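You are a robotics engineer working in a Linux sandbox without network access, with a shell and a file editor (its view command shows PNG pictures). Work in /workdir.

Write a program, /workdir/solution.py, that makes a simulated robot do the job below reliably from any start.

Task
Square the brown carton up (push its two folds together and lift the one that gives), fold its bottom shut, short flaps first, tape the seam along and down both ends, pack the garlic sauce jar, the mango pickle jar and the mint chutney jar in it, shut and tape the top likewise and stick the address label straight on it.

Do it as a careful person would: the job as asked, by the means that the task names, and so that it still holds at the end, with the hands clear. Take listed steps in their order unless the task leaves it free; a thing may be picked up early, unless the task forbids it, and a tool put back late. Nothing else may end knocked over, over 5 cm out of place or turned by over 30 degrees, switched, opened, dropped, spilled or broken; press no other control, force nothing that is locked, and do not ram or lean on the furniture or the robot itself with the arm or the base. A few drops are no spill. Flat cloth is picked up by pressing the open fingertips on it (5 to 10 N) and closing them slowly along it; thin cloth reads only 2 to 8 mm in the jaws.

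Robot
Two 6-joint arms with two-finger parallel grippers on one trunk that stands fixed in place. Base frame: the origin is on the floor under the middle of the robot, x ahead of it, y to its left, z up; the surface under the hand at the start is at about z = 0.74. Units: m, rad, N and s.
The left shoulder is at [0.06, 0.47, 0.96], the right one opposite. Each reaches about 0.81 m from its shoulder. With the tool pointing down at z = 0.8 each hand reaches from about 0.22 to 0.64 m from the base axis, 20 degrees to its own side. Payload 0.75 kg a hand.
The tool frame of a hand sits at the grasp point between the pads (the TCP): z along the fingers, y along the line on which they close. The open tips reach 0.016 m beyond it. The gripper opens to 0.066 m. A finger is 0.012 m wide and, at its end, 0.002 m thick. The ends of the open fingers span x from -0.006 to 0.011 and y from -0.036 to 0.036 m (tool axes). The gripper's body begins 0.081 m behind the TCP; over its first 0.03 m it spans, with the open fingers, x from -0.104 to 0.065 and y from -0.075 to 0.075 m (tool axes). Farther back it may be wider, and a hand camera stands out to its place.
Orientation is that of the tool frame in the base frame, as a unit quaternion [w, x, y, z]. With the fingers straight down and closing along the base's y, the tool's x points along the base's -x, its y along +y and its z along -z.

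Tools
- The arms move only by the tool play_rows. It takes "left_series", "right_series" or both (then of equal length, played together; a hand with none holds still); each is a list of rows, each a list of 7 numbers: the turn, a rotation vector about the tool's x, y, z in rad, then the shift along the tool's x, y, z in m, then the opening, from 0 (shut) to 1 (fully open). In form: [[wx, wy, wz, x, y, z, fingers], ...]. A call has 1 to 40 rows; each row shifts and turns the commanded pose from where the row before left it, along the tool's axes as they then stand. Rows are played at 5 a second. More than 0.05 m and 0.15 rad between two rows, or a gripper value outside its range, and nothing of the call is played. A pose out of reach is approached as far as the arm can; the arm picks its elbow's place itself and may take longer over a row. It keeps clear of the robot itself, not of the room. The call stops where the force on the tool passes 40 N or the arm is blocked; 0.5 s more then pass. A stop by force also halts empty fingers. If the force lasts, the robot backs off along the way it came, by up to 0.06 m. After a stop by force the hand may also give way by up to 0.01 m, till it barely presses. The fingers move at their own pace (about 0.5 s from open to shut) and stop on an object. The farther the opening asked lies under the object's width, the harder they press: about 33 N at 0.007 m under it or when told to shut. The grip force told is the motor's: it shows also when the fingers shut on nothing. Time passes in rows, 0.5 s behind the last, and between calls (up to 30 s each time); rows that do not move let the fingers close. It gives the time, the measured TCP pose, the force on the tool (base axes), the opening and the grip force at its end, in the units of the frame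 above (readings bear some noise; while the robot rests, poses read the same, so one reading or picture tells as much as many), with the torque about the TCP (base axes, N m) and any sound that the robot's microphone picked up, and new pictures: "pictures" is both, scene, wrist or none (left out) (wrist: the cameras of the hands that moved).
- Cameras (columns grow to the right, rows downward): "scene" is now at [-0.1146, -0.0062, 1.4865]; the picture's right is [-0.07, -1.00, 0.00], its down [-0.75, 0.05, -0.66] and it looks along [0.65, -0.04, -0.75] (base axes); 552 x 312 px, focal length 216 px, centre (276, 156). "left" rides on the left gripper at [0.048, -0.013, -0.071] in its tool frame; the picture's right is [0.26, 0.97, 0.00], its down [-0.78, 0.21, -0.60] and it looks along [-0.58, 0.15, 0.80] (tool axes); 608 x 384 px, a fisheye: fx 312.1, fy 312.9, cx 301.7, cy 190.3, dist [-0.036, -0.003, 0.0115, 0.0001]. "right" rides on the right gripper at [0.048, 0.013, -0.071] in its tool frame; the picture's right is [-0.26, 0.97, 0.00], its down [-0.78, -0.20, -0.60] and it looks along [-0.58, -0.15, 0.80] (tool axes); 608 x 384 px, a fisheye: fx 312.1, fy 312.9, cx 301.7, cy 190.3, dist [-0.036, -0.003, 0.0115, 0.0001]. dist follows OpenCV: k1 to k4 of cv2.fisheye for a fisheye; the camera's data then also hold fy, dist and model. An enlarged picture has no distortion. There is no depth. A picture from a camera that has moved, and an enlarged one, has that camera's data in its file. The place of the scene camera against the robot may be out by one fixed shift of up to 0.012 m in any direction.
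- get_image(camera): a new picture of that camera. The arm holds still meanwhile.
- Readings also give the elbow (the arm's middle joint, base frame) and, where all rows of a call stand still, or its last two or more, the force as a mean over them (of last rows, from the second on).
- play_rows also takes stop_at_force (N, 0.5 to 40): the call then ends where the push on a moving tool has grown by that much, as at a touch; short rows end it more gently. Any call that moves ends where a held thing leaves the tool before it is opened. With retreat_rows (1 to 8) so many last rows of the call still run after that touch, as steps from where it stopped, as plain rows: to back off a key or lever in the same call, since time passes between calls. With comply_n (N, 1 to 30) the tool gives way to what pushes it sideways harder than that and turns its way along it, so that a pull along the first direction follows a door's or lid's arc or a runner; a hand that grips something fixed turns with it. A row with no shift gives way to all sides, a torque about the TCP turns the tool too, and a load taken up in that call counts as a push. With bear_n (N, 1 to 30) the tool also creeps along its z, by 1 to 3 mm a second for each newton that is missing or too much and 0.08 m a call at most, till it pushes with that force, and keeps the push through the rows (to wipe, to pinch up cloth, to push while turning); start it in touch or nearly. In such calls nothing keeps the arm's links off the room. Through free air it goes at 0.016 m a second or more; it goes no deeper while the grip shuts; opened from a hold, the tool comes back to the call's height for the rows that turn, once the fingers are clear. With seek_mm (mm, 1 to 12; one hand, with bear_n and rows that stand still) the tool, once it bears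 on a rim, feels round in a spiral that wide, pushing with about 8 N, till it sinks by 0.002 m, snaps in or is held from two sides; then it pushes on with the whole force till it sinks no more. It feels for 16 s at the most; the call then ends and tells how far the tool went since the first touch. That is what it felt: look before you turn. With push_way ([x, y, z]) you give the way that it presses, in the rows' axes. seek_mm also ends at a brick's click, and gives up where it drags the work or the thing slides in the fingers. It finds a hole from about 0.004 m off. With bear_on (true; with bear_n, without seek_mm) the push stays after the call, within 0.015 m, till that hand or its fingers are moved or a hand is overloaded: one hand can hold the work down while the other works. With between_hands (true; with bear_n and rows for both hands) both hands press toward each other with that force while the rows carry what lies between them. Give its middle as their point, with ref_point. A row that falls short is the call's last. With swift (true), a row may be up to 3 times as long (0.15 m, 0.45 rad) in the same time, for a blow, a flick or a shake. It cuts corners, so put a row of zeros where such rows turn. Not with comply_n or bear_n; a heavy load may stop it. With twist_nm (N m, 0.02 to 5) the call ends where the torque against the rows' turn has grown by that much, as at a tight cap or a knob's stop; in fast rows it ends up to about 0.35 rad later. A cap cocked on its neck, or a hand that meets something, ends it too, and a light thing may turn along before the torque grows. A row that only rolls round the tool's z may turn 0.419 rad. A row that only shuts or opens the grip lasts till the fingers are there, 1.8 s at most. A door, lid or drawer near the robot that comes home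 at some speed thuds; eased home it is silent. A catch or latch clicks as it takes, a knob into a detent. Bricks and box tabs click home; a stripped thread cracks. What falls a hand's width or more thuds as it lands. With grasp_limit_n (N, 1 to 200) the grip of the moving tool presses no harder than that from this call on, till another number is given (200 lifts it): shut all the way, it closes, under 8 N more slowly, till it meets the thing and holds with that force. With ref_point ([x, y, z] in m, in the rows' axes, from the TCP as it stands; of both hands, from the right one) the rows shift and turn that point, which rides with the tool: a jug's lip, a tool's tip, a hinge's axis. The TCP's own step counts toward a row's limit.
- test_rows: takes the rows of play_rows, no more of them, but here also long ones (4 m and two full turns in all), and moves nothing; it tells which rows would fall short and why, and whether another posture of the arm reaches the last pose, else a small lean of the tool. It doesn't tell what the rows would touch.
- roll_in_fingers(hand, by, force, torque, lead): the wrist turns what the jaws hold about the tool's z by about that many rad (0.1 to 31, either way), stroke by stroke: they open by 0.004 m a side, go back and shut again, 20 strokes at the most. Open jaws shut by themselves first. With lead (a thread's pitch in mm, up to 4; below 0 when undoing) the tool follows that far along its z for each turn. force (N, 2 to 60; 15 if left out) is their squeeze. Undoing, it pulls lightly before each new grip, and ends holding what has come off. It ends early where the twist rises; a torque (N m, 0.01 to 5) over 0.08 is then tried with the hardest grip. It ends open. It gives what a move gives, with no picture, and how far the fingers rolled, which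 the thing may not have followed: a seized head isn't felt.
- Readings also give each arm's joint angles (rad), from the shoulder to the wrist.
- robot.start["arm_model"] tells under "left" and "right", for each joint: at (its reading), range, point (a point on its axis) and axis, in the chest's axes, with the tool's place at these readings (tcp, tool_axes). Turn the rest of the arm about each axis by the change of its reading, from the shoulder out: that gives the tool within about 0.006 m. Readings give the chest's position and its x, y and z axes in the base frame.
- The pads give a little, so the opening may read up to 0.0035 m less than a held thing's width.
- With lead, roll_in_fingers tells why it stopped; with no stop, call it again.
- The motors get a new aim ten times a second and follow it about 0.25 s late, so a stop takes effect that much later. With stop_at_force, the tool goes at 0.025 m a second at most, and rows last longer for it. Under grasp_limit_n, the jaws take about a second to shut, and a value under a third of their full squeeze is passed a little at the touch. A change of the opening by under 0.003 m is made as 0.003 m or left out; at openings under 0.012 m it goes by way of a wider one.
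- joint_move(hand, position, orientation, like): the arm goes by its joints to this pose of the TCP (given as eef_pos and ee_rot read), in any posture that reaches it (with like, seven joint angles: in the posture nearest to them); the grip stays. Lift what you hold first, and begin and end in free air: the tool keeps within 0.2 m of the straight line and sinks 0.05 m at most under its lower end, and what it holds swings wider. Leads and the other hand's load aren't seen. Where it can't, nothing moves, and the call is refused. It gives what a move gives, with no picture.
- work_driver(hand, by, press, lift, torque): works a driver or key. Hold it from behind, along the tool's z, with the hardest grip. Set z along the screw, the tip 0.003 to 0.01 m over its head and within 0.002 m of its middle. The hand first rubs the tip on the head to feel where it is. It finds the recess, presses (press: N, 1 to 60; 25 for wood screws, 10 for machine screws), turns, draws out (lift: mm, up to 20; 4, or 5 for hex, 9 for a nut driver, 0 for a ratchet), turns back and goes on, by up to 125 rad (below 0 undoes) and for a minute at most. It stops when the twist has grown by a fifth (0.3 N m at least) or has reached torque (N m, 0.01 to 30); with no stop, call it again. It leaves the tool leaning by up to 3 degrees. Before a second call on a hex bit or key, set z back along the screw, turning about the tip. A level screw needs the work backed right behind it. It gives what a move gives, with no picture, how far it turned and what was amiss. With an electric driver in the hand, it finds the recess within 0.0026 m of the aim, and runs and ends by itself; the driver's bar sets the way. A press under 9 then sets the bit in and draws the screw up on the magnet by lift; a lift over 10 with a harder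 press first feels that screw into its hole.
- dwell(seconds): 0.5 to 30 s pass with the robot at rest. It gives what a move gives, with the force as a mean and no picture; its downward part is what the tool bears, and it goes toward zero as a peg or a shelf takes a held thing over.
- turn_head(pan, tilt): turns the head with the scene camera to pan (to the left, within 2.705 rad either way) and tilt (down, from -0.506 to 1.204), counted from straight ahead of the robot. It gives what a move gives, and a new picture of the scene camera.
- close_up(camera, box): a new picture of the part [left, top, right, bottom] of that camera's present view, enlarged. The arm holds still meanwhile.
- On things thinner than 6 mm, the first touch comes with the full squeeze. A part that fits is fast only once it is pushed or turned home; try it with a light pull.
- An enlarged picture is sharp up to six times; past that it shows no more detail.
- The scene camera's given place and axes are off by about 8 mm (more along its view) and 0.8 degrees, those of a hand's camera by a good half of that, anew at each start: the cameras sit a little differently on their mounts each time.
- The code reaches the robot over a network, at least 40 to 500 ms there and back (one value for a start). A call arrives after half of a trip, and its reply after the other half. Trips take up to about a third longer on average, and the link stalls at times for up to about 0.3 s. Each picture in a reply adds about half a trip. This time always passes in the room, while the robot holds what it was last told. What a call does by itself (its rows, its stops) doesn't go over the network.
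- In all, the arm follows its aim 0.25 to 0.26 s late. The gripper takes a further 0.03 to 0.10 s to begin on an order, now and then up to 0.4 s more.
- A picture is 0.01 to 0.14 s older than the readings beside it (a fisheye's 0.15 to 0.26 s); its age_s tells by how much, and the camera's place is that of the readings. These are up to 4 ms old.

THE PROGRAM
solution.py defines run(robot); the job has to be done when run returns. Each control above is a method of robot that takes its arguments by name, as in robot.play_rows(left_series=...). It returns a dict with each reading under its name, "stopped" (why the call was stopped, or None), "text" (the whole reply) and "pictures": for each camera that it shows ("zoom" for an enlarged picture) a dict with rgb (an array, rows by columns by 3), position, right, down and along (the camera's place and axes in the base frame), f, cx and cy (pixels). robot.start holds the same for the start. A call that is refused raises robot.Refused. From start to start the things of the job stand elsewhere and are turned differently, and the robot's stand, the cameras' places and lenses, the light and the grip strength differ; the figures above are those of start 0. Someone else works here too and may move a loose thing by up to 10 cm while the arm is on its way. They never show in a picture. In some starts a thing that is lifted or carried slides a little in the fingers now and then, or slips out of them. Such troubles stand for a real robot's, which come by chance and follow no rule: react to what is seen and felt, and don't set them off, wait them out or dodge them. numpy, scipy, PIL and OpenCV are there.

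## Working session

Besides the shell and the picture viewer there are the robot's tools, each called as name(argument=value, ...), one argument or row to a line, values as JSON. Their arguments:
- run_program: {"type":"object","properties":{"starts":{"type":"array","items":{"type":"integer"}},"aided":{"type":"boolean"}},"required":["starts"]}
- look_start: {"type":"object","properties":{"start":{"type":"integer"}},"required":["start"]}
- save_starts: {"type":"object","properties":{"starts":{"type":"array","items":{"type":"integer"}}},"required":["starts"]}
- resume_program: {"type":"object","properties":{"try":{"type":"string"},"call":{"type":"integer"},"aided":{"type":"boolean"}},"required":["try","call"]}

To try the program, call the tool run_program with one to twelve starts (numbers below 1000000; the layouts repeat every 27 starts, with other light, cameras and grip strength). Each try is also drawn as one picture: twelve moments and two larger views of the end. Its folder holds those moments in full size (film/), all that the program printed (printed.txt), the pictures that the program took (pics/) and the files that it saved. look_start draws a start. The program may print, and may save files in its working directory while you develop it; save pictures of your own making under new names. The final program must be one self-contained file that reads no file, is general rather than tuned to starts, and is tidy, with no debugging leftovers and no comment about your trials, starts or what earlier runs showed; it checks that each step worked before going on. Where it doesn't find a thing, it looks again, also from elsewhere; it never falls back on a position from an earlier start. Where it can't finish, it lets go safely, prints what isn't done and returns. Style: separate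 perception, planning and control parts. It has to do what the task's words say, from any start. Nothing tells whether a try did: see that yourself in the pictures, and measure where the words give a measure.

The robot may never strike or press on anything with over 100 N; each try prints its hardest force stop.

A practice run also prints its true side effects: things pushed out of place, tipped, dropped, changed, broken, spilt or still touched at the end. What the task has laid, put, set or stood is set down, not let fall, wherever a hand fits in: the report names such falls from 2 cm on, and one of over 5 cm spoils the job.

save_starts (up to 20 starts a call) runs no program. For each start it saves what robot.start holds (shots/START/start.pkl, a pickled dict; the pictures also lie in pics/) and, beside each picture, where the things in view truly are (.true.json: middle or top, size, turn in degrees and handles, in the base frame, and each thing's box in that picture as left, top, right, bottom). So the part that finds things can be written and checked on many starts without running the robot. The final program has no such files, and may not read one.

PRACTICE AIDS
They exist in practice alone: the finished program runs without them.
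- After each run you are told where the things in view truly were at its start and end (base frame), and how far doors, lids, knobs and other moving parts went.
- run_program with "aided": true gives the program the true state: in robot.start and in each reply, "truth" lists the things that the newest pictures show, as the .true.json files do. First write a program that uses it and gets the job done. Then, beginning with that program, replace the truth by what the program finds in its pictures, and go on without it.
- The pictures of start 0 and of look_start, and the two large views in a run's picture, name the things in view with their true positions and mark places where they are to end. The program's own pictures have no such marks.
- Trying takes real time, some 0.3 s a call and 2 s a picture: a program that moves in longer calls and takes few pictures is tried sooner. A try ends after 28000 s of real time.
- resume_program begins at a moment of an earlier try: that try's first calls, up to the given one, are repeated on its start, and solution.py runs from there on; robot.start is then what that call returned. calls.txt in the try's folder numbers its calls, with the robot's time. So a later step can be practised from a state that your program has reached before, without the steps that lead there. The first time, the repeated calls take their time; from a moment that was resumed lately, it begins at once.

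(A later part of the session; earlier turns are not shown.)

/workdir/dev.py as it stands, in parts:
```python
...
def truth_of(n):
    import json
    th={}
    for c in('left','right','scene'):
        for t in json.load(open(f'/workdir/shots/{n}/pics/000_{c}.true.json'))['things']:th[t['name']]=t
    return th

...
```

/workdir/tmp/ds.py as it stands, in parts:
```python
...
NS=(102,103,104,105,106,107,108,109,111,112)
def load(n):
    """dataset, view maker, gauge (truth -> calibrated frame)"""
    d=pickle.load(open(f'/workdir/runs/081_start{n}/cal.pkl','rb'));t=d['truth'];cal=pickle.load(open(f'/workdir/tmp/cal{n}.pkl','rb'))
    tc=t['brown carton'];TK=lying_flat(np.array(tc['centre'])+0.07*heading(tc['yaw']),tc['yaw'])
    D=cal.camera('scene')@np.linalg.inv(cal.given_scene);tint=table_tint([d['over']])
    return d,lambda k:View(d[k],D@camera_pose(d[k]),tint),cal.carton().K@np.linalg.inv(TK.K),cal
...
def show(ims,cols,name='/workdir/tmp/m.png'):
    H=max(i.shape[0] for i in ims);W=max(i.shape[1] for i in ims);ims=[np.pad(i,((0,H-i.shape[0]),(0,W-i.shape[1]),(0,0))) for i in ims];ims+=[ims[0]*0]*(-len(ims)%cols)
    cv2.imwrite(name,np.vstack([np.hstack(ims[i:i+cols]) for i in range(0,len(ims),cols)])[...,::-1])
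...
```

```bash
cd /workdir && cat tmp/exp_pop.py; echo ------; ls runs/035_start0 | head; cat runs/035_start0/solution.py; echo -----; cat runs/080_start0/solution.py; echo ----; cat fake.py; cat tmp/f1.py; cat last.sh mont.py
```

```text
import sys
sys.path.insert(0,'/workdir')
from dev import *
def run(robot):
    b=Dev(robot)
    C,u,a=b.cframe()
    A=C-0.105*u;F=C+0.245*u
    RL=lambda t:axes(lean(u,t),x=-u);RR=lambda t:axes(lean(-u,t),y=-u)
    SL=[-0.006,0,TIP];SR=[0.0,-0.033,TIP]
    L=lambda d,z,t=12:put(SL,A+d*u+z*Z,RL(t));R=lambda d,z,t=20:put(SR,F-d*u+z*Z,RR(t))
    dist=lambda:np.linalg.norm(apply(b.pose('left'),SL)-apply(b.pose('right'),SR))
    b.goto(L(-0.012,0.15),R(-0.012,0.15),grips={'left':0.4})
    b.move(L(-0.012,0.02),R(-0.012,0.02));b.st('down')
    b.move(L(-0.012,-0.003),R(-0.012,-0.007),speed=0.04);b.st('touch')
    zl=apply(b.pose('left'),SL)[2]-0.74;zr=apply(b.pose('right'),SR)[2]-0.74;print(zl,zr)
    b.move(left=L(-0.012,zl-0.002),right=R(-0.012,zr+0.02),speed=0.1)
    b.move(right=R(-0.01,zr+0.0087),speed=0.03);b.st('h')
    b.settle('right',along=Z,within=0.001);b.st('settled')
    b.rest('right');print('z',apply(b.pose('right'),SR)[2]-0.74-zr)
    b.move(left=L(0.02,zl-0.002),speed=0.03);b.st('slid d=%.4f'%dist());print('z',apply(b.pose('right'),SR)[2]-0.74-zr)
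    b.rest('left')
    b.pic('left');b.pic('right')
    for d,z in ((0.0,0.012),(0.008,0.016),(0.016,0.02),(0.024,0.025),(0.032,0.03),(0.04,0.03)):
        b.move(right=R(d,zr+z),speed=0.03)
        b.st('in %g d=%.4f'%(d,dist()))
        if b.sq()>5 or b.halted:break
    b.zoom(C+0.07*u,0.3);b.pic('left');b.pic('right')
    b.save('popped',C=C,u=u,zl=zl,zr=zr)
------
calls.txt
film
film.png
pics
printed.txt
solution.py
squared.pkl
import sys
sys.path.insert(0,'/workdir')
from dev import *
def run(robot):
    b=Dev(robot,'/workdir/runs/022_start0/popped.pkl')
    u=b.mem['u'];zl=b.mem['zl'];zr=b.mem['zr']
    RL=lambda t:axes(lean(u,t),x=-u);RR=lambda t:axes(lean(-u,t),y=-u)
    SL=[-0.006,0,TIP];SR=[0.0,-0.033,TIP]
    dist=lambda:np.linalg.norm(apply(b.pose('left'),SL)-apply(b.pose('right'),SR))
    A=apply(b.pose('left'),SL);F=apply(b.pose('right'),SR);v=level(F-A);print(dist(),v,u)
    err=dist()-0.349
    def both(th,ph,pre,shift,up):
        t,p=np.radians([th,ph])
        D=A+(0.21+shift)*v+Z*up
        a=D+0.21*(-np.cos(p)*v+np.sin(p)*Z);c=D+0.14*(np.cos(t-p)*v+np.sin(t-p)*Z)+Z*(zr-zl+0.003)
        c=c+(pre-err)*unit(a-c)
        return put(SL,a,RL(np.clip(th-ph-36,12,88))),put(SR,c,RR(max(20,ph+15)))
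    last=np.array([10,0,0.02,0,0])
    for goal in ((25,0,0.016,0,0),(45,10,0.012,0,0.01),(70,22,0.006,0.02,0.01),(95,30,0.005,0.05,0.01),(123,36,0.008,0.07,0.01),(137,38,0.008,0.07,0.01),(125,30,0.008,0.07,0.01),(110,15,0.005,0.08,0.002),(104,6,0.003,0.08,0.0),(98,4,0.003,0.08,0.0),(92,4,0.003,0.08,0.0),(86,3,0.003,0.08,0.0),(80,3,0.003,0.08,0.0),(74,3,0.003,0.08,0.0),(68,3,0.003,0.08,0.0)):
        P=[both(*(last+(np.array(goal)-last)*k/5)) for k in range(1,6)];last=np.array(goal)
        b.follow(left=[p[0] for p in P],right=[p[1] for p in P])
        b.st('%s d=%.4f'%(goal,dist()))
        if goal[0]==137:b.take(robot.dwell(seconds=15))
    b.zoom(A+0.18*v+0.1*Z,0.35)
    b.move(left=shifted(b.aim('left'),-0.02*v),right=shifted(b.aim('right'),0.03*v+0.03*Z),speed=0.04);b.st('off')
    b.move(left=shifted(b.aim('left'),-0.03*v+0.15*Z),right=shifted(b.aim('right'),0.05*v+0.1*Z));b.st('up')
    b.zoom(A+0.18*v+0.1*Z,0.35)
    b.take(robot.dwell(seconds=5));b.st('later')
    for k,t in b.truth.items():
        if 'carton' in k:print(k[13:],t.get('centre',t.get('top')),t.get('pivot'),t.get('now'))
    b.save('squared')
-----
import sys
sys.path.insert(0,'/workdir')
from dev import *
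def run(robot):
    b=Dev(robot,'/workdir/runs/078_start0/peeled.pkl');tab=TrueTable(b,b.mem['carton']);j=Job(b,tab);tab.jars={}
    j.load['left']=np.array([[0,y,z,0.035] for y in(0,) for z in(0.03,0.07)])
    lid=Lid(tab.carton);flip=b.mem['note'][1]
    def rep(t,z=True):
        if z:b.zoom(lid.T[:3,3],0.13)
        l=b.truth['address label'];print(t,b.gap('left'),b.heard,(b.miss('left')*1e3).round(),(apply(np.linalg.inv(lid.T),l['centre'])*1e3).round(),l['yaw']+90,l['tilt'],l['foot_top_z']);b.heard=[]
    lay,press=plan_label(tab.carton,flip,tab.blocks());print(lay.merit,press.merit,press.note,apply(np.linalg.inv(lid.T),lay.note[:3,3]))
    j.go(left=lay.path[0]);b.move(left=lay.poses[1]);b.settle('left');j.load['left']=None
    b.trace(left=lay.poses[2:5],speed=0.04);rep('laid')
    j.start(press)
    def push(i):b.trace(right=[press.poses[i]]+b.bearing('right',[press.poses[i]],-8*Z),speed=0.04)
    push(1);b.trace(right=press.poses[2:4],speed=0.05);push(4);rep('held')
    b.follow(left=[lay.poses[5]]*3,grips={'left':0.2});rep('open')
    b.move(left=lay.poses[6],speed=0.03);rep('out')
    b.move(left=lay.poses[7],speed=0.08);j.home('left');rep('away')
    b.trace(right=press.poses[5:7],speed=0.05);push(7);b.move(right=press.poses[8],speed=0.06);j.home();rep('done')
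    T=campose('right',apply(lid.T,[-0.03,-0.2,0.05]),lid.T[:3,3]);j.go(right=postures('right',T)[0]);wzoom(b,'right',lay.note[:3,3],0.09);j.home()
----
"""Kinematic dry run of solution.py: python3 fake.py START [state.pkl]"""
import sys,pickle,json,runpy,os
sys.path.insert(0,'/workdir')
from dev import *
class Fake:
    class Refused(Exception):pass
    def __init__(s,n,state=None):
        s.start=pickle.load(open(f'/workdir/shots/{n}/start.pkl','rb'));s.pics=s.start['pictures'];s.t=0;s.calls=0
        th={}
        for c in('left','right','scene'):
            for t in json.load(open(f'/workdir/shots/{n}/pics/000_{c}.true.json'))['things']:th[t['name']]=t
        s.truth=list(th.values());s.start['truth']=s.truth
        s.q={h:np.array(s.start[h+'_joint angles'])[[0,1,3,4,5,6]] for h in HANDS};s.g={h:1 for h in HANDS}
        s.T={h:forward(h,s.q[h]) for h in HANDS};s.way={h:np.zeros(6) for h in HANDS};s.m=dict(s.q)
        if state:
            d=pickle.load(open(state,'rb'));s.truth=list(d['truth'].values());s.start['truth']=s.truth
            for h in HANDS:
                a=d['arm'][h];s.T[h]=a.command;s.q[h]=inverse(h,a.command,a.aim);s.g[h]=a.opening;s.m[h]=a.aim-getattr(a,'zero',0)
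            s.start={**s.start,**s.reply()}
    def reply(s,**k):
        r=dict(time_s=round(s.t,1),stopped=None,text='',pictures={},truth=s.truth);s.calls+=1
        for h in HANDS:
            T=forward(h,s.m[h]);x,y,z,w=Rotation.from_matrix(T[:3,:3]).as_quat()
            r.update({h+'_eef_pos':list(T[:3,3]),h+'_ee_rot':[w,x,y,z],h+'_wrist_force':[0,0,0],h+'_torque':[0,0,0],h+'_finger_gap':s.g[h]*JAW,h+'_grasp_force':0,h+'_joint angles':list(np.insert(s.m[h],2,0))})
        r.update(k);return r
    def play_rows(s,left_series=None,right_series=None,**k):
        for h,rows in zip(HANDS,(left_series,right_series)):
            for r in rows or []:
                assert len(rows)<=40 and np.linalg.norm(r[:3])<=0.15 and np.linalg.norm(r[3:6])<=0.05 and 0<=r[6]<=1,r
                s.T[h]=s.T[h]@pose(r[3:6],rot_exp(r[:3]));q=inverse(h,s.T[h],s.q[h])
                assert within_limits(q,0),(h,q)
                if np.abs(q-s.q[h]).max()>0.6:print('JUMP',h,s.q[h],q)
                s.q[h]=q;s.g[h]=r[6];sag,band=joint_lag(h,q);s.m[h]=np.clip(s.m[h],q+sag-band,q+sag+band)
        s.t+=0.2*len(left_series or right_series)+0.7
        return s.reply()
    def joint_move(s,hand,position,orientation,like=None):
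        w,x,y,z=orientation;s.T[hand]=pose(position,Rotation.from_quat([x,y,z,w]).as_matrix());s.q[hand]=inverse(hand,s.T[hand],np.array(like)[[0,1,3,4,5,6]]);s.t+=0.9;return s.reply()
    def dwell(s,seconds):s.t+=seconds;return s.reply()
    def get_image(s,camera):
        c=dict(s.pics[camera])
        if camera!='scene':
            T0=forward(camera,np.array(pickle.load(open('/workdir/shots/0/start.pkl','rb'))[camera+'_joint angles'])[[0,1,3,4,5,6]]);c=dict(pickle.load(open('/workdir/shots/0/start.pkl','rb'))['pictures'][camera]);D=forward(camera,s.m[camera])@np.linalg.inv(T0)
            c['position']=apply(D,c['position'])
            for k in('right','down','along'):c[k]=D[:3,:3]@c[k]
        return dict(pictures={camera:c},text='')
    def close_up(s,camera,box):
        assert box[0]<box[2] and box[1]<box[3],box
        return dict(pictures={'zoom':s.get_image(camera)['pictures'][camera]},text='')
    def turn_head(s,pan,tilt):return s.reply(pictures={'scene':s.pics['scene']})
if __name__=='__main__':
    f=Fake(int(sys.argv[1]),sys.argv[2] if len(sys.argv)>2 else None);os.chdir('/workdir/tmp')
    runpy.run_path('/workdir/solution.py')['run'](f);print('dry run ok: t=%.0f calls=%d'%(f.t,f.calls))
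from ds import *
import time
cases=[('073_start0/pics/392',SHUT,OPEN,(0.38,-0.06,-88)),('073_start0/pics/398',SHUT,OPEN,(0.38,-0.06,-88)),('073_start0/pics/412',SHUT,(0,55,0,55),(0.38,-0.06,-88)),('073_start0/pics/427',SHUT,(20,80,20,80),(0.38,-0.06,-108)),('073_start0/pics/442',SHUT,SHUT,(0.395,-0.115,-39)),
('055_start0/pics/101',OPEN,OPEN,(0.41,-0.07,-80)),('055_start0/pics/138',OPEN,(0,55,0,55),(0.41,-0.07,-80)),('055_start0/pics/169',OPEN,(20,80,20,80),(0.41,-0.07,-96)),('077_start0/pics/509',SHUT,AJAR,(0.395,-0.115,-39))]
cases+=[('073_start0/pics/392',SHUT,(0,55,0,55),(0.38,-0.06,-88)),('073_start0/pics/398',SHUT,(20,80,20,80),(0.38,-0.06,-88)),('073_start0/pics/412',SHUT,AJAR,(0.38,-0.06,-108)),
('073_start0/pics/412',SHUT,(20,80,20,80),(0.38,-0.06,-108)),('073_start0/pics/427',SHUT,AJAR,(0.38,-0.06,-108)),('077_start0/pics/509',SHUT,SHUT,(0.395,-0.115,-39))]
ims=[]
for f,lo,up,(x,y,yaw) in cases:
    t0=time.time();p=picture(f'/workdir/runs/{f}_zoom.png');v=View(p,camera_pose(p),table_tint([p]));c=Carton(np.eye(4),lo,up,88.).placed((x,y),yaw)
    c,s=search_carton(v,c,0.06,range(-24,25,6));c,sh=fit_carton(v,c);c=find_flaps(v,c);u=np.array(c.upper);c,sh2=fit_carton(v,c,0.008);c=find_flaps(v,c)
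    print(f,'%.2f %.2f %.2f'%(s,sh,sh2),c.middle(),'%.1f sq %.1f'%(c.yaw(),c.square),u.round(),np.round(c.upper),'%.1fs'%(time.time()-t0));ims.append(draw(v,c,0.8))
show(ims[:9],3)
#!/bin/bash
# last.sh cols scale [pattern] : montage of the newest run's pictures
d=$(ls -d /workdir/runs/* | sort | tail -1)
rm -f /workdir/tmp/m.png; python3 /workdir/mont.py $1 $2 $(ls $d/pics/*.png | grep -v /000_ | grep -E "${3:-.}")
import sys,glob
from PIL import Image,ImageDraw
# usage: mont.py cols scale files...
cols=int(sys.argv[1]);sc=float(sys.argv[2]);fs=sys.argv[3:]
ims=[Image.open(f).convert('RGB') for f in fs]
w=int(max(i.width for i in ims)*sc);h=int(max(i.height for i in ims)*sc)
W=Image.new('RGB',(w*cols,h*((len(ims)+cols-1)//cols)))
for k,(f,i) in enumerate(zip(fs,ims)):
    i=i.resize((int(i.width*sc),int(i.height*sc)),Image.LANCZOS)
    ImageDraw.Draw(i).text((3,3),f.split('/')[-1][:-4],fill=(255,255,0))
    W.paste(i,((k%cols)*w,(k//cols)*h))
W.save('/workdir/tmp/m.png')
```

View /workdir/start0/pics/000_scene.png

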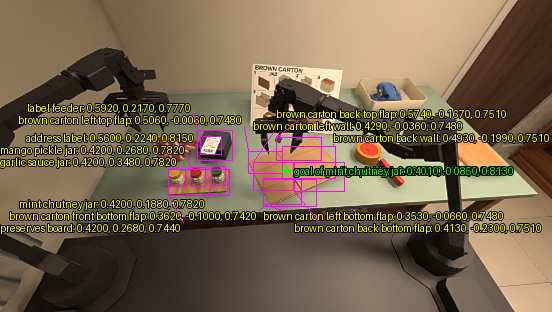

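```bash
cd /workdir && cat tmp/lay.py; ls shots | sort -n | tr '\n' ' '; python3 - <<'E'
import sys;sys.path.insert(0,'/workdir')
import json,numpy as np
from dev import truth_of
import collections
N=collections.defaultdict(list)
for n in range(27):
    th=truth_of(n)
    for k,t in th.items():
        if 'brown carton ' in k: continue
        if 'centre' in t: N[k].append((n,t['centre'],t.get('size'),t.get('yaw')))
for k,v in N.items():
    c=np.array([x[1] for x in v]);print(k,len(v),'min',c.min(0),'max',c.max(0),'size',v[0][2])
E
```

```text
import sys
sys.path.insert(0,'/workdir')
from dev import *
E=pickle.load(open('/workdir/tmp/edges.pkl','rb'));print(type(E), E if not isinstance(E,dict) else list(E.items())[:2])
for n in range(27):
    t=truth_of(n)
    f=lambda k:('%5.2f %5.2f %4d'%(*t[k]['centre'][:2],t[k]['yaw']) if k in t else '       -        ')
    card=[k for k in t if 'card' in k or 'leaflet' in k or 'sheet' in k]
    print('%2d'%n,'C',f('brown carton'),'| B',f('preserves board'),'| F',f('label feeder'),'| G',f('red tape gun'),'| L',f(card[0]) if card else '-')
print({k:v.get('size') for k,v in truth_of(0).items() if 'carton' not in k})
0 1 2 3 4 5 6 7 8 9 10 11 12 13 14 15 16 17 18 19 20 21 22 23 24 25 26 brown carton 26 min [ 0.399 -0.14   0.742] max [0.516 0.023 0.742] size [0.21, 0.101, 0.004]
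garlic sauce jar 27 min [0.302 0.068 0.782] max [0.478 0.416 0.782] size [0.048, 0.048, 0.066]
mango pickle jar 27 min [0.317 0.101 0.782] max [0.44  0.337 0.782] size [0.048, 0.048, 0.066]
mint chutney jar 27 min [0.286 0.069 0.782] max [0.457 0.384 0.782] size [0.048, 0.048, 0.066]
address label 27 min [0.459 0.12  0.815] max [0.618 0.35  0.815] size [0.062, 0.1, 0.0]
preserves board 27 min [0.317 0.101 0.744] max [0.44  0.337 0.744] size [0.23, 0.11, 0.009]
label feeder 25 min [0.492 0.132 0.777] max [0.649 0.332 0.777] size [0.12, 0.118, 0.075]
red napkin 9 min [0.578 0.426 0.755] max [0.628 0.527 0.755] size None
```

```bash
cd /workdir/tmp && python3 - <<'E'
from ds import *
ims=[]
for n in NS:
    d=pickle.load(open(f'/workdir/runs/081_start{n}/cal.pkl','rb'))
    ims.append(cv2.resize(np.asarray(d['over']['rgb']),None,fx=0.84,fy=0.84,interpolation=cv2.INTER_AREA))
show(ims,3)
E
```

```text
(no output)
```

View /workdir/tmp/m.png

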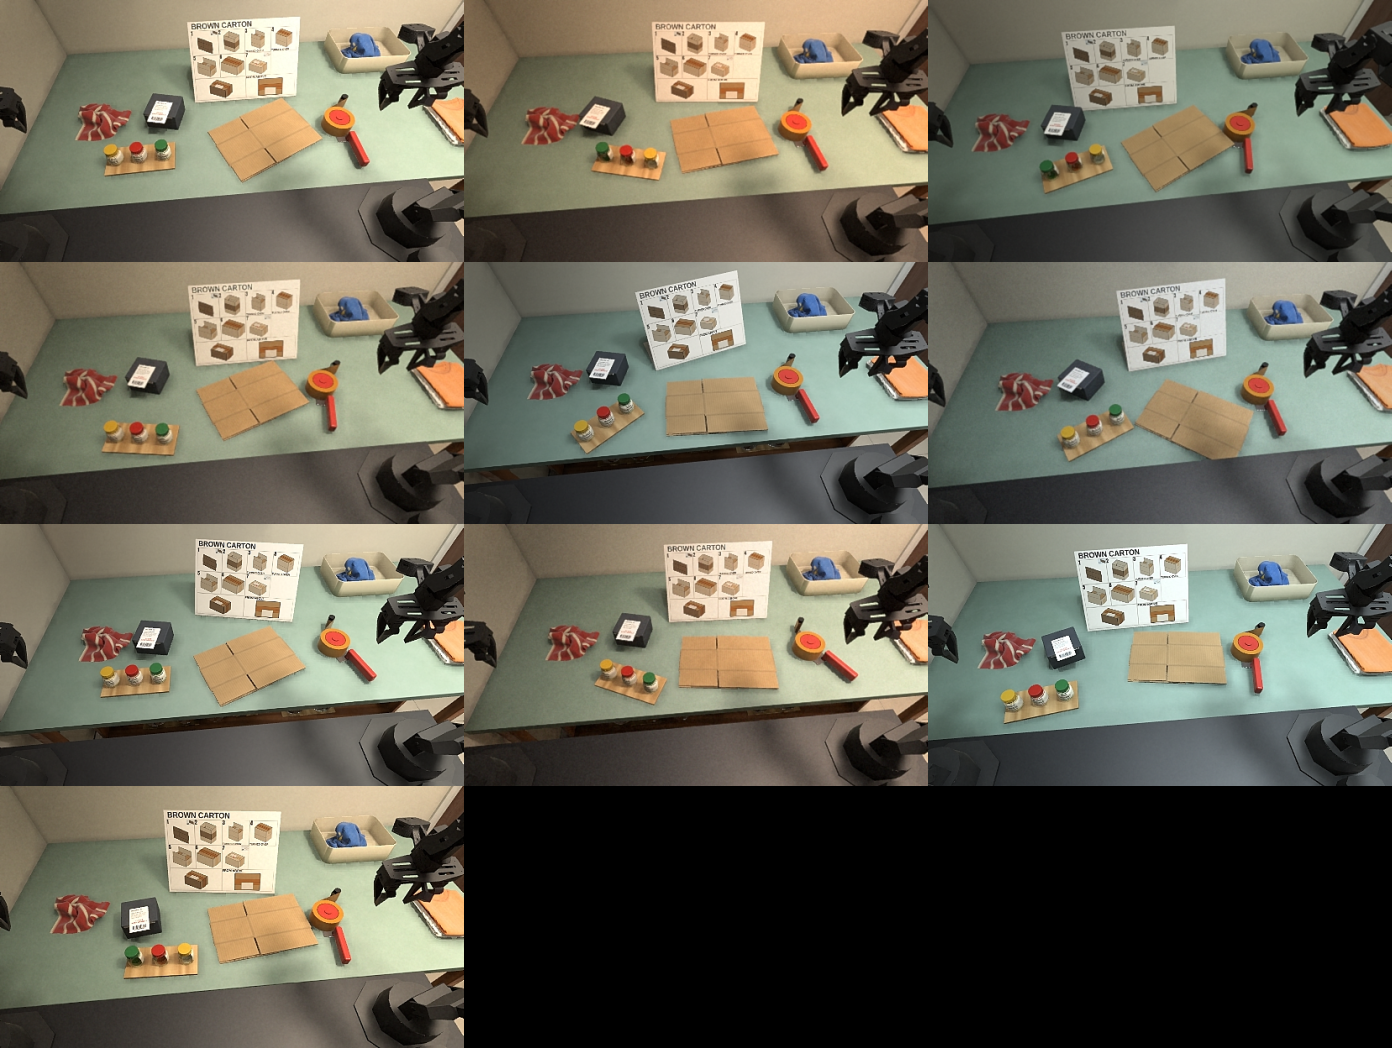

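```bash
cd /workdir && python3 - <<'E'
import sys;sys.path.insert(0,'/workdir')
import json,numpy as np
from dev import truth_of
import collections
N=collections.defaultdict(list)
for n in range(27):
    th=truth_of(n)
    for k,t in th.items():
        if 'brown carton' in k or ' jar' in k: continue
        if 'centre' in t: N[k].append((n,t['centre'],t.get('size'),t.get('yaw')))
for k,v in N.items():
    c=np.array([x[1] for x in v]);print(k,len(v),'min',c.min(0),'max',c.max(0),'size',v[0][2])
E
python3 tmp/lay.py | tail -28 | head -27
```

```text
address label 27 min [0.459 0.12  0.815] max [0.618 0.35  0.815] size [0.062, 0.1, 0.0]
preserves board 27 min [0.317 0.101 0.744] max [0.44  0.337 0.744] size [0.23, 0.11, 0.009]
label feeder 25 min [0.492 0.132 0.777] max [0.649 0.332 0.777] size [0.12, 0.118, 0.075]
red napkin 9 min [0.578 0.426 0.755] max [0.628 0.527 0.755] size None
 0 C  0.44 -0.07  -69 | B  0.42  0.27  -90 | F  0.59  0.22 -101 | G        -         | L -
 1 C  0.47 -0.11  -97 | B  0.40  0.17 -115 | F  0.62  0.17 -105 | G        -         | L -
 2 C  0.50 -0.12  -84 | B  0.43  0.20   80 | F  0.65  0.13  -68 | G        -         | L -
 3 C  0.49 -0.06  -97 | B  0.33  0.34  -81 | F  0.52  0.28  -69 | G        -         | L -
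 4 C  0.44 -0.12  -83 | B  0.33  0.15   88 | F  0.49  0.22  -82 | G        -         | L -
 5 C  0.46 -0.09  -88 | B  0.40  0.22 -101 | F  0.56  0.16  -84 | G        -         | L -
 6 C  0.40 -0.10  -76 | B  0.37  0.25  -75 | F  0.56  0.22  -80 | G        -         | L -
 7 C  0.46  0.01 -129 | B  0.35  0.29  -56 | F  0.55  0.29  -59 | G        -         | L -
 8 C  0.45 -0.02  -78 | B  0.33  0.25   76 | F  0.54  0.33 -123 | G        -         | L -
 9 C  0.46 -0.10 -114 | B  0.34  0.27  -67 | F  0.53  0.21  -93 | G        -         | L -
10 C  0.44 -0.09  -77 | B  0.33  0.31  -93 | F  0.54  0.17 -104 | G        -         | L -
11 C  0.44 -0.06  -65 | B  0.35  0.31 -102 | F  0.56  0.25 -111 | G        -         | L -
12 C  0.40 -0.12  -99 | B  0.35  0.16   95 | F  0.57  0.21  -77 | G        -         | L -
13 C  0.46 -0.12 -102 | B  0.41  0.31   71 | F  0.59  0.19  -87 | G        -         | L -
14 C  0.46 -0.11  -76 | B  0.41  0.27   65 | F  0.60  0.13  -94 | G        -         | L -
15 C  0.43  0.02  -96 | B  0.32  0.28  -96 | F  0.50  0.28  -89 | G        -         | L -
16 C  0.43 -0.05 -112 | B  0.34  0.30  137 | F        -         | G        -         | L -
17 C  0.47 -0.10  -62 | B  0.40  0.24 -101 | F  0.60  0.16  -80 | G        -         | L -
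18 C  0.46 -0.13 -109 | B  0.40  0.10 -176 | F  0.63  0.19  -96 | G        -         | L -
19 C  0.52 -0.03  -96 | B  0.33  0.26  -98 | F  0.52  0.26  -86 | G        -         | L -
20 C        -         | B  0.44  0.22   77 | F  0.63  0.24  -62 | G        -         | L -
21 C  0.41 -0.12  -65 | B  0.38  0.25  -88 | F  0.56  0.17 -104 | G        -         | L -
22 C  0.45 -0.10  -82 | B  0.38  0.16   76 | F  0.56  0.26 -114 | G        -         | L -
23 C  0.40 -0.09  -63 | B  0.37  0.21  107 | F  0.55  0.27 -103 | G        -         | L -
24 C  0.43 -0.08  -69 | B  0.32  0.24  -98 | F  0.56  0.23 -108 | G        -         | L -
25 C  0.44 -0.07  -93 | B  0.39  0.23  -52 | F        -         | G        -         | L -
26 C  0.42 -0.14 -125 | B  0.36  0.14  -64 | F  0.57  0.20 -124 | G        -         | L -
```

```bash
cd /workdir && cat runs/071_start0/solution.py; echo ----; cat runs/072_start0/solution.py; echo ----; cat runs/073_start0/solution.py; echo; cat runs/073_start0/printed.txt | cut -c1-260 | head -50; echo ---; cat runs/078_start0/solution.py; echo ---; cat tmp/c1.py; ls tmp/*.py
```

```text
import sys
sys.path.insert(0,'/workdir')
from dev import *
def run(robot):
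    b=Dev(robot,'/workdir/runs/068_start0/taped.pkl');tab=TrueTable(b,b.mem['carton']);j=Job(b,tab);tab.skip=('folded white t-shirt', 'folded orange t-shirt')
    for h in HANDS:b.anchor(h)
    j.home();b.chunk=2
    c=tab.carton;print(c.lower,c.upper,c.square,c.K)
    path=c.path_to(c.placed((0.43,-0.14),-60,-90),-90)
    j.roll_over(path,plan_roll(path,tab.blocks()))
    b.save('rolled',carton=tab.carton)
    c=tab.carton
    path=c.path_to(c.placed((0.38,-0.06),-90,180),-90)
    j.carry(path,plan_pinch(path,[4+NEAR],(0,),tab.blocks())[0])
    tab.carton=tab.carton.turned_over()
    b.save('upright',carton=tab.carton)
----
import sys
sys.path.insert(0,'/workdir')
from dev import *
def run(robot):
    b=Dev(robot,'/workdir/runs/071_start0/rolled.pkl');tab=TrueTable(b,b.mem['carton']);j=Job(b,tab)
    c=tab.carton
    path=c.path_to(c.placed((0.41,-0.18),-75,180),-90)
    j.carry(path,plan_pinch(path,[4+NEAR],(0,),tab.blocks())[0])
    tab.carton=tab.carton.turned_over()
    b.save('upright',carton=tab.carton)
    j.pack()
    b.save('packed',carton=tab.carton)
----
import sys
sys.path.insert(0,'/workdir')
from dev import *
def run(robot):
    b=Dev(robot,'/workdir/runs/072_start0/packed.pkl');tab=TrueTable(b,b.mem['carton']);j=Job(b,tab);tab.jars={}
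    j.shift((0.38,-0.06),-88)
    j.fold()
    b.save('folded',carton=tab.carton)
    j.shift((0.40,-0.14),-40)
    b.save('shifted',carton=tab.carton)

carry [((10, 0, 1, 0.0), 1.0)]
pinched 0.0024 sq=87.6 bb=90.1 lb=89.8 rb=89.8 C[0.478, -0.158, 0.792] y-75 t90 l e[-5  2  0] F[ 1 -1  1] r e[ 1  1 -1] F[2 6 9]
down sq=87.6 bb=90.1 lb=89.8 rb=89.8 C[0.45, -0.059, 0.792] y-89 t90 l e[-4  2  0] F[2 0 0] r e[0 0 0] F[ 3  4 10]
carton moved by [-2. -3. -2.] yaw -1.0 turn 1.0
    sq=87.6  C[0.45, -0.059, 0.792] y-89 t90
shorts [(None, 0.49), (None, 0.49)]
carton moved by [1. 0. 2.] yaw -0.2 turn 0.3
    sq=87.6 bb=90 lb=89.7 lt=46.4 rb=89.7 rt=45.3 C[0.45, -0.059, 0.792] y-89 t90
hooks [((1, 33), 0.09), ((-1, 33), 0.09)]
1 sq=87.6 bb=90 lb=89.7 lt=55.2 rb=89.7 rt=56.8 C[0.45, -0.059, 0.792] y-89 t90 l e[ 0 -2  3] F[ 2 -3  6] r e[2 1 1] F[5 1 7]
2 sq=87.6 fb=90.1 lb=89.7 lt=90.7 rb=89.7 rt=104.5 C[0.45, -0.059, 0.792] y-89 t90 l e[ 0 -4  9] F[ 2 -5  7] r e[3 1 6] F[ 4 -1 10]
3 sq=87.6 bb=90 bt=9.6 ft=6.8 lb=89.7 lt=94.4 rb=89.7 rt=99.7 C[0.451, -0.059, 0.792] y-89 t90 l e[-2 -3  6] F[-8  9  3] r e[4 2 8] F[17  6 -1]
4 sq=87.6 bb=90 bt=15.8 ft=12.8 lb=89.7 lt=93.4 rb=89.7 rt=98.1 C[0.45, -0.065, 0.792] y-90 t90 l e[-11  -7   9] F[-16   9  11] r e[13 -2 11] F[22  7 -4]
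5 sq=87.6 bb=90 bt=34.3 ft=30.5 lb=89.7 lt=94.1 rb=89.7 rt=95.1 C[0.448, -0.076, 0.792] y-97 t90 l e[-18 -11  11] F[-19   5  12] r e[16 -4 13] F[17  3 -2]
{'left': 0.01345214855957556, 'right': 0.016711587668282325}
insist sq=87.6 bb=90 bt=49 ft=38.3 lb=89.7 lt=94.2 rb=89.7 rt=97.2 C[0.445, -0.088, 0.792] y-108 t90 l e[-8 -8 11] F[ 4 -6  0] r e[17 -5 12] F[19  2  0]
carton moved by [-3. -5. -0.] yaw -19.2 turn 19.2
    sq=87.6 bt=19 fb=90 ft=14.5 lb=89.7 lt=86.9 rb=89.7 rt=87.4 C[0.444, -0.088, 0.792] y-108 t90
longs [((1, 35, 15), 0.97), ((1, 35, 15), 0.97)]
down sq=87.7 bb=90 bt=90 fb=90 ft=87.9 lb=89.7 lt=89.7 rt=89.7 C[0.444, -0.089, 0.792] y-109 t90 l e[ 3 -2  7] F[ 0 -2  8] r e[ 5  3 10] F[5 4 9]
carton moved by [ 0. -0. -0.] yaw -0.3 turn 0.9
    sq=87.7 bt=44.2 ft=42.8 rt=88.3 C[0.444, -0.089, 0.792] y-109 t90
saved folded t 689.5
carry [((8, -60, 1, 0.08), 0.74)]
pinched 0.0024 sq=87.7 bb=90 bt=44.2 fb=90 ft=44.8 lb=89.7 lt=88.3 rb=89.7 rt=88.3 C[0.444, -0.089, 0.792] y-109 t90 l e[ 0 -1  0] F[-13   8   5] r e[-3 -1 -2] F[4 2 1]
down sq=87.7 bb=90 bt=44.1 fb=90 ft=44.7 lb=89.7 lt=88.3 rb=89.7 rt=88.3 C[0.439, -0.086, 0.792] y-43 t90 l e[0 1 0] F[-4 17  4] r e[-3 -1 -2] F[3 1 1]
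carton moved by [-8. -1. -1.] yaw -2.8 turn 2.9
    sq=87.7 bb=90 bt=44.1 ft=42.8 lt=88.2 rt=88.3 C[0.439, -0.086, 0.792] y-43 t90
saved shifted t 718.5
---
import sys
sys.path.insert(0,'/workdir')
from dev import *
def run(robot):
    b=Dev(robot,'/workdir/runs/077_start0/sealed.pkl');tab=TrueTable(b,b.mem['carton']);j=Job(b,tab);tab.jars={}
    L=pose([0.56,0.224,0.815],rot(Z,-11))
    ways=plan_peel(L,tab.blocks(but='feeder'));way=best(ways)
    def rep(t,z=True):
        P=apply(b.pose('left'),[0,0,0.05])
        if z:b.zoom(P,0.13)
        print(t,b.gap('left'),b.heard,(b.miss('left')*1e3).round(),b.truth['address label']);b.heard=[]
    j.start(way);j.lead([way],1,2);b.settle('left');j.lead([way],2,3,0.04);rep('at');b.pic('left')
    b.grip(left=0.0);rep('shut');b.pic('left')
    for i in (3,4,5):
        b.move(left=way.poses[i],speed=0.03);rep(i);b.pic('left')
    b.save('peeled',carton=tab.carton,note=way.note)
---
import sys;sys.path.insert(0,'/workdir/src')
from e_see import *
import pickle,time
np.set_printoptions(precision=4,suppress=True,linewidth=170)
out={}
for n in map(int,sys.argv[1:]):
    t0=time.time();d=pickle.load(open(f'runs/081_start{n}/cal.pkl','rb'));t=d['truth']
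    tint=table_tint([d['over']]);o=View(d['over'],camera_pose(d['over']),tint)
    c=lying_flat([0.45,-0.1],-90);K=c.K;m=o.like(BROWN,0.2)
    K,s=search(o,m,carton_pieces(c),K,range(-60,61,10));K,s=search(o,m,carton_pieces(c),K,range(-10,11,4),0.06);c=c.but(K=K)
    v=View(d['carton'],camera_pose(d['carton']),tint);P,H=c.but(K=np.eye(4)).panels()
    f=Fit([Sight(v,Boxes(H),v.brown)],lambda x:(slid(K,x*[0.02,0.02,0.2])@P,v.T),3,narrowing(v,K[:3,3],0.025));c=c.but(K=slid(K,f.x*[0.02,0.02,0.2]))
    tc=t['brown carton'];TK=lying_flat(np.array(tc['centre'])+0.07*heading(tc['yaw']),tc['yaw']).K
    print(n,'coarse %.2f'%s,((c.K-TK)[:2,3]*1e3).round(),'%.1f'%(c.yaw()-tc['yaw']),'share %.2f'%f.share,end=' | ')
    M={h:np.linalg.inv(r[3])@camera_pose(r[2]) for r in d['data'] for h in [r[0]]}
    cal=Calibration(M,camera_pose(d['carton']),c)
    # the zoom looks along its own axis: correct in the room's axes
    cal.add('scene',None,v);tints={h:table_tint([r[2] for r in d['data'] if r[0]==h]) for h in HANDS}
    ok=[cal.add(h,q,View(p,np.eye(4),tints[h])) for h,q,p,_ in d['data']];n0=len(cal.looks);cal.drop_strays()
    print(sum(ok),n0-len(cal.looks),'miss',np.array([np.linalg.norm(e) for e in cal.misses(cal.x)]).round().astype(int),'carton',((cal.carton().K-TK)[:2,3]*1e3).round(1),'%.1f'%(cal.carton().yaw()-tc['yaw']),'t %.0f'%(time.time()-t0))
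    print('    L',np.degrees(cal.zero('left')).round(1),cal.x[15:21].round(1),'R',np.degrees(cal.zero('right')).round(1),cal.x[27:].round(1),'S',cal.x[3:9].round(1))
    out[n]=cal;pickle.dump(cal,open(f'tmp/cal{n}.pkl','wb'))
tmp/an.py
tmp/c1.py
tmp/c2.py
tmp/c3.py
tmp/c4.py
tmp/cal.py
tmp/cal2.py
tmp/col.py
tmp/dbg1.py
tmp/dbg2.py
tmp/dbg3.py
tmp/dbg4.py
tmp/ds.py
tmp/e_see_old.py
tmp/edges.py
tmp/exp_pop.py
tmp/exp_vlift.py
tmp/f1.py
tmp/f2.py
tmp/fr.py
tmp/fr2.py
tmp/g1.py
tmp/g2.py
tmp/g3.py
tmp/gp.py
tmp/h.py
tmp/hand.py
tmp/kp.py
tmp/lay.py
tmp/map1.py
tmp/pack1.py
tmp/pack2.py
tmp/reach.py
tmp/reach10.py
tmp/reach11.py
tmp/reach2.py
tmp/reach3.py
tmp/reach4.py
tmp/reach5.py
tmp/reach6.py
tmp/reach7.py
tmp/reach8.py
tmp/reach9.py
tmp/t1.py
tmp/t2.py
tmp/t3.py
tmp/t4.py
```

```bash
cd /workdir && cat runs/022_start0/printed.txt | cut -c1-200; cat runs/035_start0/printed.txt | cut -c1-200 | head -20; cat runs/077_start0/printed.txt | cut -c1-200 | head -70
```

```text
down sq=2  C[0.442, -0.068, 0.742] y-69 t0 l e[ 0 -1  0] F[ 3 -4  4] r e[4 0 1] F[-2  0  4]
touch sq=2  C[0.442, -0.068, 0.742] y-69 t0 l e[0 0 6] F[-1  3 16] r e[ 3 -1  4] F[6 1 8]
0.0030917761416197065 -0.0031084532553889987
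h sq=2  C[0.442, -0.068, 0.742] y-69 t0 l e[-1  0  3] F[ 7 -8 -7] r e[-1  1  1] F[ 2 -1  5]
settled sq=2  C[0.442, -0.068, 0.742] y-69 t0 l e[0 0 4] F[ 6 -7 -6] r e[-2 -1 -1] F[-2  0  4]
z 0.007931355170351151
slid d=0.3455 sq=2  C[0.448, -0.08, 0.742] y-70 t0 l e[1 4 2] F[-12  17   3] r e[ 0 -2  1] F[-10  -2   0]
z 0.008482161264432464
in 0 d=0.3440 sq=2  C[0.454, -0.078, 0.742] y-70 t0 l e[0 0 0] F[ 10 -13  -1] r e[  5 -10  -1] F[ 8 -3 -8]
in 0.008 d=0.3437 sq=2  C[0.454, -0.076, 0.744] y-71 t1 l e[4 3 0] F[ 7 -5  1] r e[  7 -15   1] F[23 -4 -6]
in 0.016 d=0.3439 sq=2.2  C[0.454, -0.074, 0.745] y-71 t2 l e[5 6 0] F[4 1 2] r e[ 10 -20   0] F[22 -7 -7]
in 0.024 d=0.3430 sq=8.3  C[0.454, -0.073, 0.742] y-71 t0 l e[6 7 0] F[4 1 3] r e[ 12 -26  -1] F[ 13 -11  -8]
saved popped t 22.3
0.34271932451512216 [ 0.3335 -0.9428  0.    ] [ 0.3584 -0.9336  0.    ]
(25, 0, 0.016, 0, 0) d=0.3432 sq=9.1  C[0.457, -0.068, 0.752] y-71 t6 l e[4 4 0] F[ 12 -12  -4] r e[  9 -18   1] F[  0 -10  -8]
(45, 10, 0.012, 0, 0.01) d=0.3434 sq=9.1  C[0.455, -0.062, 0.785] y-71 t6 l e[  1  13 -13] F[ -4  10 -11] r e[ 10 -20   1] F[-1 -8 -7]
(70, 22, 0.006, 0.02, 0.01) d=0.2887 sq=67.2  C[0.467, -0.096, 0.791] y-71 t20 l e[ 2  5 -3] F[-18  23  -1] r e[ 4 -6 -1] F[-18  -5   1]
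(95, 30, 0.005, 0.05, 0.01) d=0.2427 sq=92  C[0.48, -0.132, 0.804] y-70 t27 l e[ 2  5 -2] F[ 14 -16  -3] r e[ 3 -7 -1] F[-20  -4  -1]
(123, 36, 0.008, 0.07, 0.01) d=0.1721 sq=123.2  C[0.49, -0.16, 0.813] y-69 t32 l e[ 2  4 -4] F[ 11 -11  -3] r e[ 2 -5  0] F[19  2 -1]
(137, 38, 0.008, 0.07, 0.01) d=0.1434 sq=135  C[0.491, -0.163, 0.818] y-69 t34 l e[ 2  3 -3] F[ 0 -1  4] r e[ 6 -9  0] F[19 -1 -1]
(125, 30, 0.008, 0.07, 0.01) d=0.1640 sq=126.8  C[0.489, -0.153, 0.805] y-68 t27 l e[ 2  3 -2] F[ 9 -9 -7] r e[ 2 -3  0] F[-2 -3 -7]
(110, 15, 0.005, 0.08, 0.002) d=0.2012 sq=107.6  C[0.484, -0.151, 0.77] y-70 t16 l e[1 2 1] F[ 0 -1  4] r e[ 3 -1  6] F[-2 -2 -3]
(104, 6, 0.003, 0.08, 0.0) d=0.2165 sq=101.2  C[0.483, -0.151, 0.753] y-70 t6 l e[1 1 2] F[ 2 -4  4] r e[3 1 9] F[-4 -3 -2]
(98, 4, 0.003, 0.08, 0.0) d=0.2306 sq=94.8  C[0.483, -0.151, 0.749] y-70 t4 l e[0 1 1] F[-7  8  0] r e[4 0 9] F[7 3 0]
(92, 4, 0.003, 0.08, 0.0) d=0.2446 sq=86.3  C[0.484, -0.154, 0.742] y-71 t0 l e[-1  1  1] F[-1  2 -6] r e[ 2 -3  8] F[ 6  3 -2]
(86, 3, 0.003, 0.08, 0.0) d=0.2539 sq=86.3  C[0.484, -0.154, 0.742] y-71 t0 l e[-1 -1  4] F[-4  6  2] r e[ 2 -3  9] F[3 2 0]
(80, 3, 0.003, 0.08, 0.0) d=0.2649 sq=86.3  C[0.484, -0.154, 0.742] y-71 t0 l e[-1  0  0] F[-11  12   6] r e[ 1 -3  3] F[-2  0  3]
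(74, 3, 0.003, 0.08, 0.0) d=0.2741 sq=86.3  C[0.484, -0.154, 0.742] y-71 t0 l e[-1  0  1] F[-13  16   4] r e[ 1 -2 -1] F[-2  0  2]
(68, 3, 0.003, 0.08, 0.0) d=0.2830 sq=86.3  C[0.484, -0.154, 0.742] y-71 t0 l e[-1 -1  0] F[-14  18   4] r e[ 0 -3 -2] F[-13  -2   0]
off sq=86.3  C[0.484, -0.154, 0.742] y-71 t0 l e[ 0 -1  2] F[ 13 -17  -7] r e[ 0 -2  0] F[-2  0 -9]
up sq=86.3  C[0.484, -0.154, 0.742] y-71 t0 l e[0 1 1] F[ 0  1 -6] r e[ 0 -2 -2] F[-24  -2  -9]
later sq=86.3  C[0.484, -0.154, 0.742] y-71 t0 l e[0 1 5] F[ 7 -8 -3] r e[ 1 -2  0] F[-16  -3  -6]
 [0.484, -0.154, 0.742] None None
gun [(0, 0.76)]
H [-0.044  -0.015  -0.0094] [ 0.5952 -0.0134 -0.8035] [-0.0017 -0.9999  0.0154] beta 36.5
tape [(None, 0.77), ((-0.06, 0, 0, 40, -1), 0.8), ((0.0, 0.05, -50, 60, 1), 0.61)]
H [-0.0437 -0.0194 -0.0115] [ 0.6019 -0.0082 -0.7985] [ 0.0033 -0.9999  0.0127] beta 37.0
1 1.0 read [134.   0. -48.] true [134.   0. -48.] t6 -0.14 0.0219
2 1.0 read [118.  -1. -48.] true [119.  -2. -50.] t6 -0.63 0.0219 rip
3 1.0 read [118.  -1. -29.] true [118.  -3. -31.] t6 -0.64 0.0219 rip
4 1.0 read [118.  -1. -11.] true [119.  -2. -13.] t6 -0.66 0.0219 rip
5 1.0 read [130.   3.   2.] true [133.   3.  -1.] t6 0.06 0.0219
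6 1.0 read [121.   1.  26.] true [123.  -0.  25.] t6 0.10 0.0219
7 1.0 read [100.   2.  24.] true [99.  3. 23.] t6 0.14 0.0219
8 1.0 read [101.   4.  14.] true [102.   0.  14.] t6 0.05 0.0219 rip
9 1.0 read [83.  0. 16.] true [83. -3. 15.] t6 0.03 0.0219 rip
10 1.0 read [61.  2. 15.] true [62. -2. 15.] t6 -0.01 0.0219 rip
11 1.0 read [42.  0. 16.] true [43. -3. 15.] t6 -0.03 0.0219 rip
12 1.0 read [24. -0. 17.] true [25. -6. 14.] t6 -0.30 0.0219 rip
13 1.0 read [ 4.  1. 16.] true [ 4. -5. 14.] t6 -0.29 0.0219 rip
14 1.0 read [-17.   1.  16.] true [-16.  -5.  15.] t6 -0.39 0.0219 rip
15 1.0 read [-36.   3.  17.] true [-35.  -4.  15.] t6 -0.45 0.0219 rip
16 1.0 read [-55.   2.  16.] true [-54.  -4.  15.] t6 -0.56 0.0219 rip
17 1.0 read [-77.   3.  16.] true [-77.  -2.  14.] t6 -0.42 0.0219 rip
18 1.0 read [-97.   1.  16.] true [-97.  -4.  14.] t6 -0.48 0.0219 rip
19 1.0 read [-106.    1.   17.] true [-107.   -4.   14.] t6 -0.31 0.0219
20 1.0 read [-117.   -1.   16.] true [-117.   -7.   14.] t6 0.34 0.0219
21 1.0 read [-131.   -1.   10.] true [-130.   -7.    9.] t6 0.27 0.0219
22 1.0 read [-132.   -0.   -6.] true [-131.   -6.   -7.] t6 0.25 0.0219
23 1.0 read [-123.   -0.   -5.] true [-124.   -6.   -9.] t6 0.69 0.0219 rip
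24 1.0 read [-129.    1.   -9.] true [-130.   -4.  -15.] t6 0.15 0.0219
25 1.0 read [-129.    0.  -25.] true [-130.   -6.  -32.] t6 0.25 0.0219
26 1.0 read [-122.   -1.  -27.] true [-124.   -8.  -34.] t6 0.69 0.0219 rip
27 1.0 read [-121.    0.  -40.] true [-125.   -6.  -47.] t6 0.56 0.0219 rip
28 1.0 read [-134.    2.  -45.] true [-136.   -3.  -51.] t6 0.20 0.0219
29 1.0 read [-172.    1.   46.] true [-177.   -6.   41.] t6 0.17 0.0219 snap
H [-0.0448 -0.0149 -0.0142] [ 0.5864  0.0192 -0.8098] [ 0.0146 -0.9998 -0.0131] beta 35.9
carton moved by [-2.  2. -0.] yaw -0.2 turn 0.2
    sq=87.7 bt=90 ft=90.3 lt=90 rt=90 C[0.437, -0.084, 0.792] y-43 t90
saved sealed t 870.3
```

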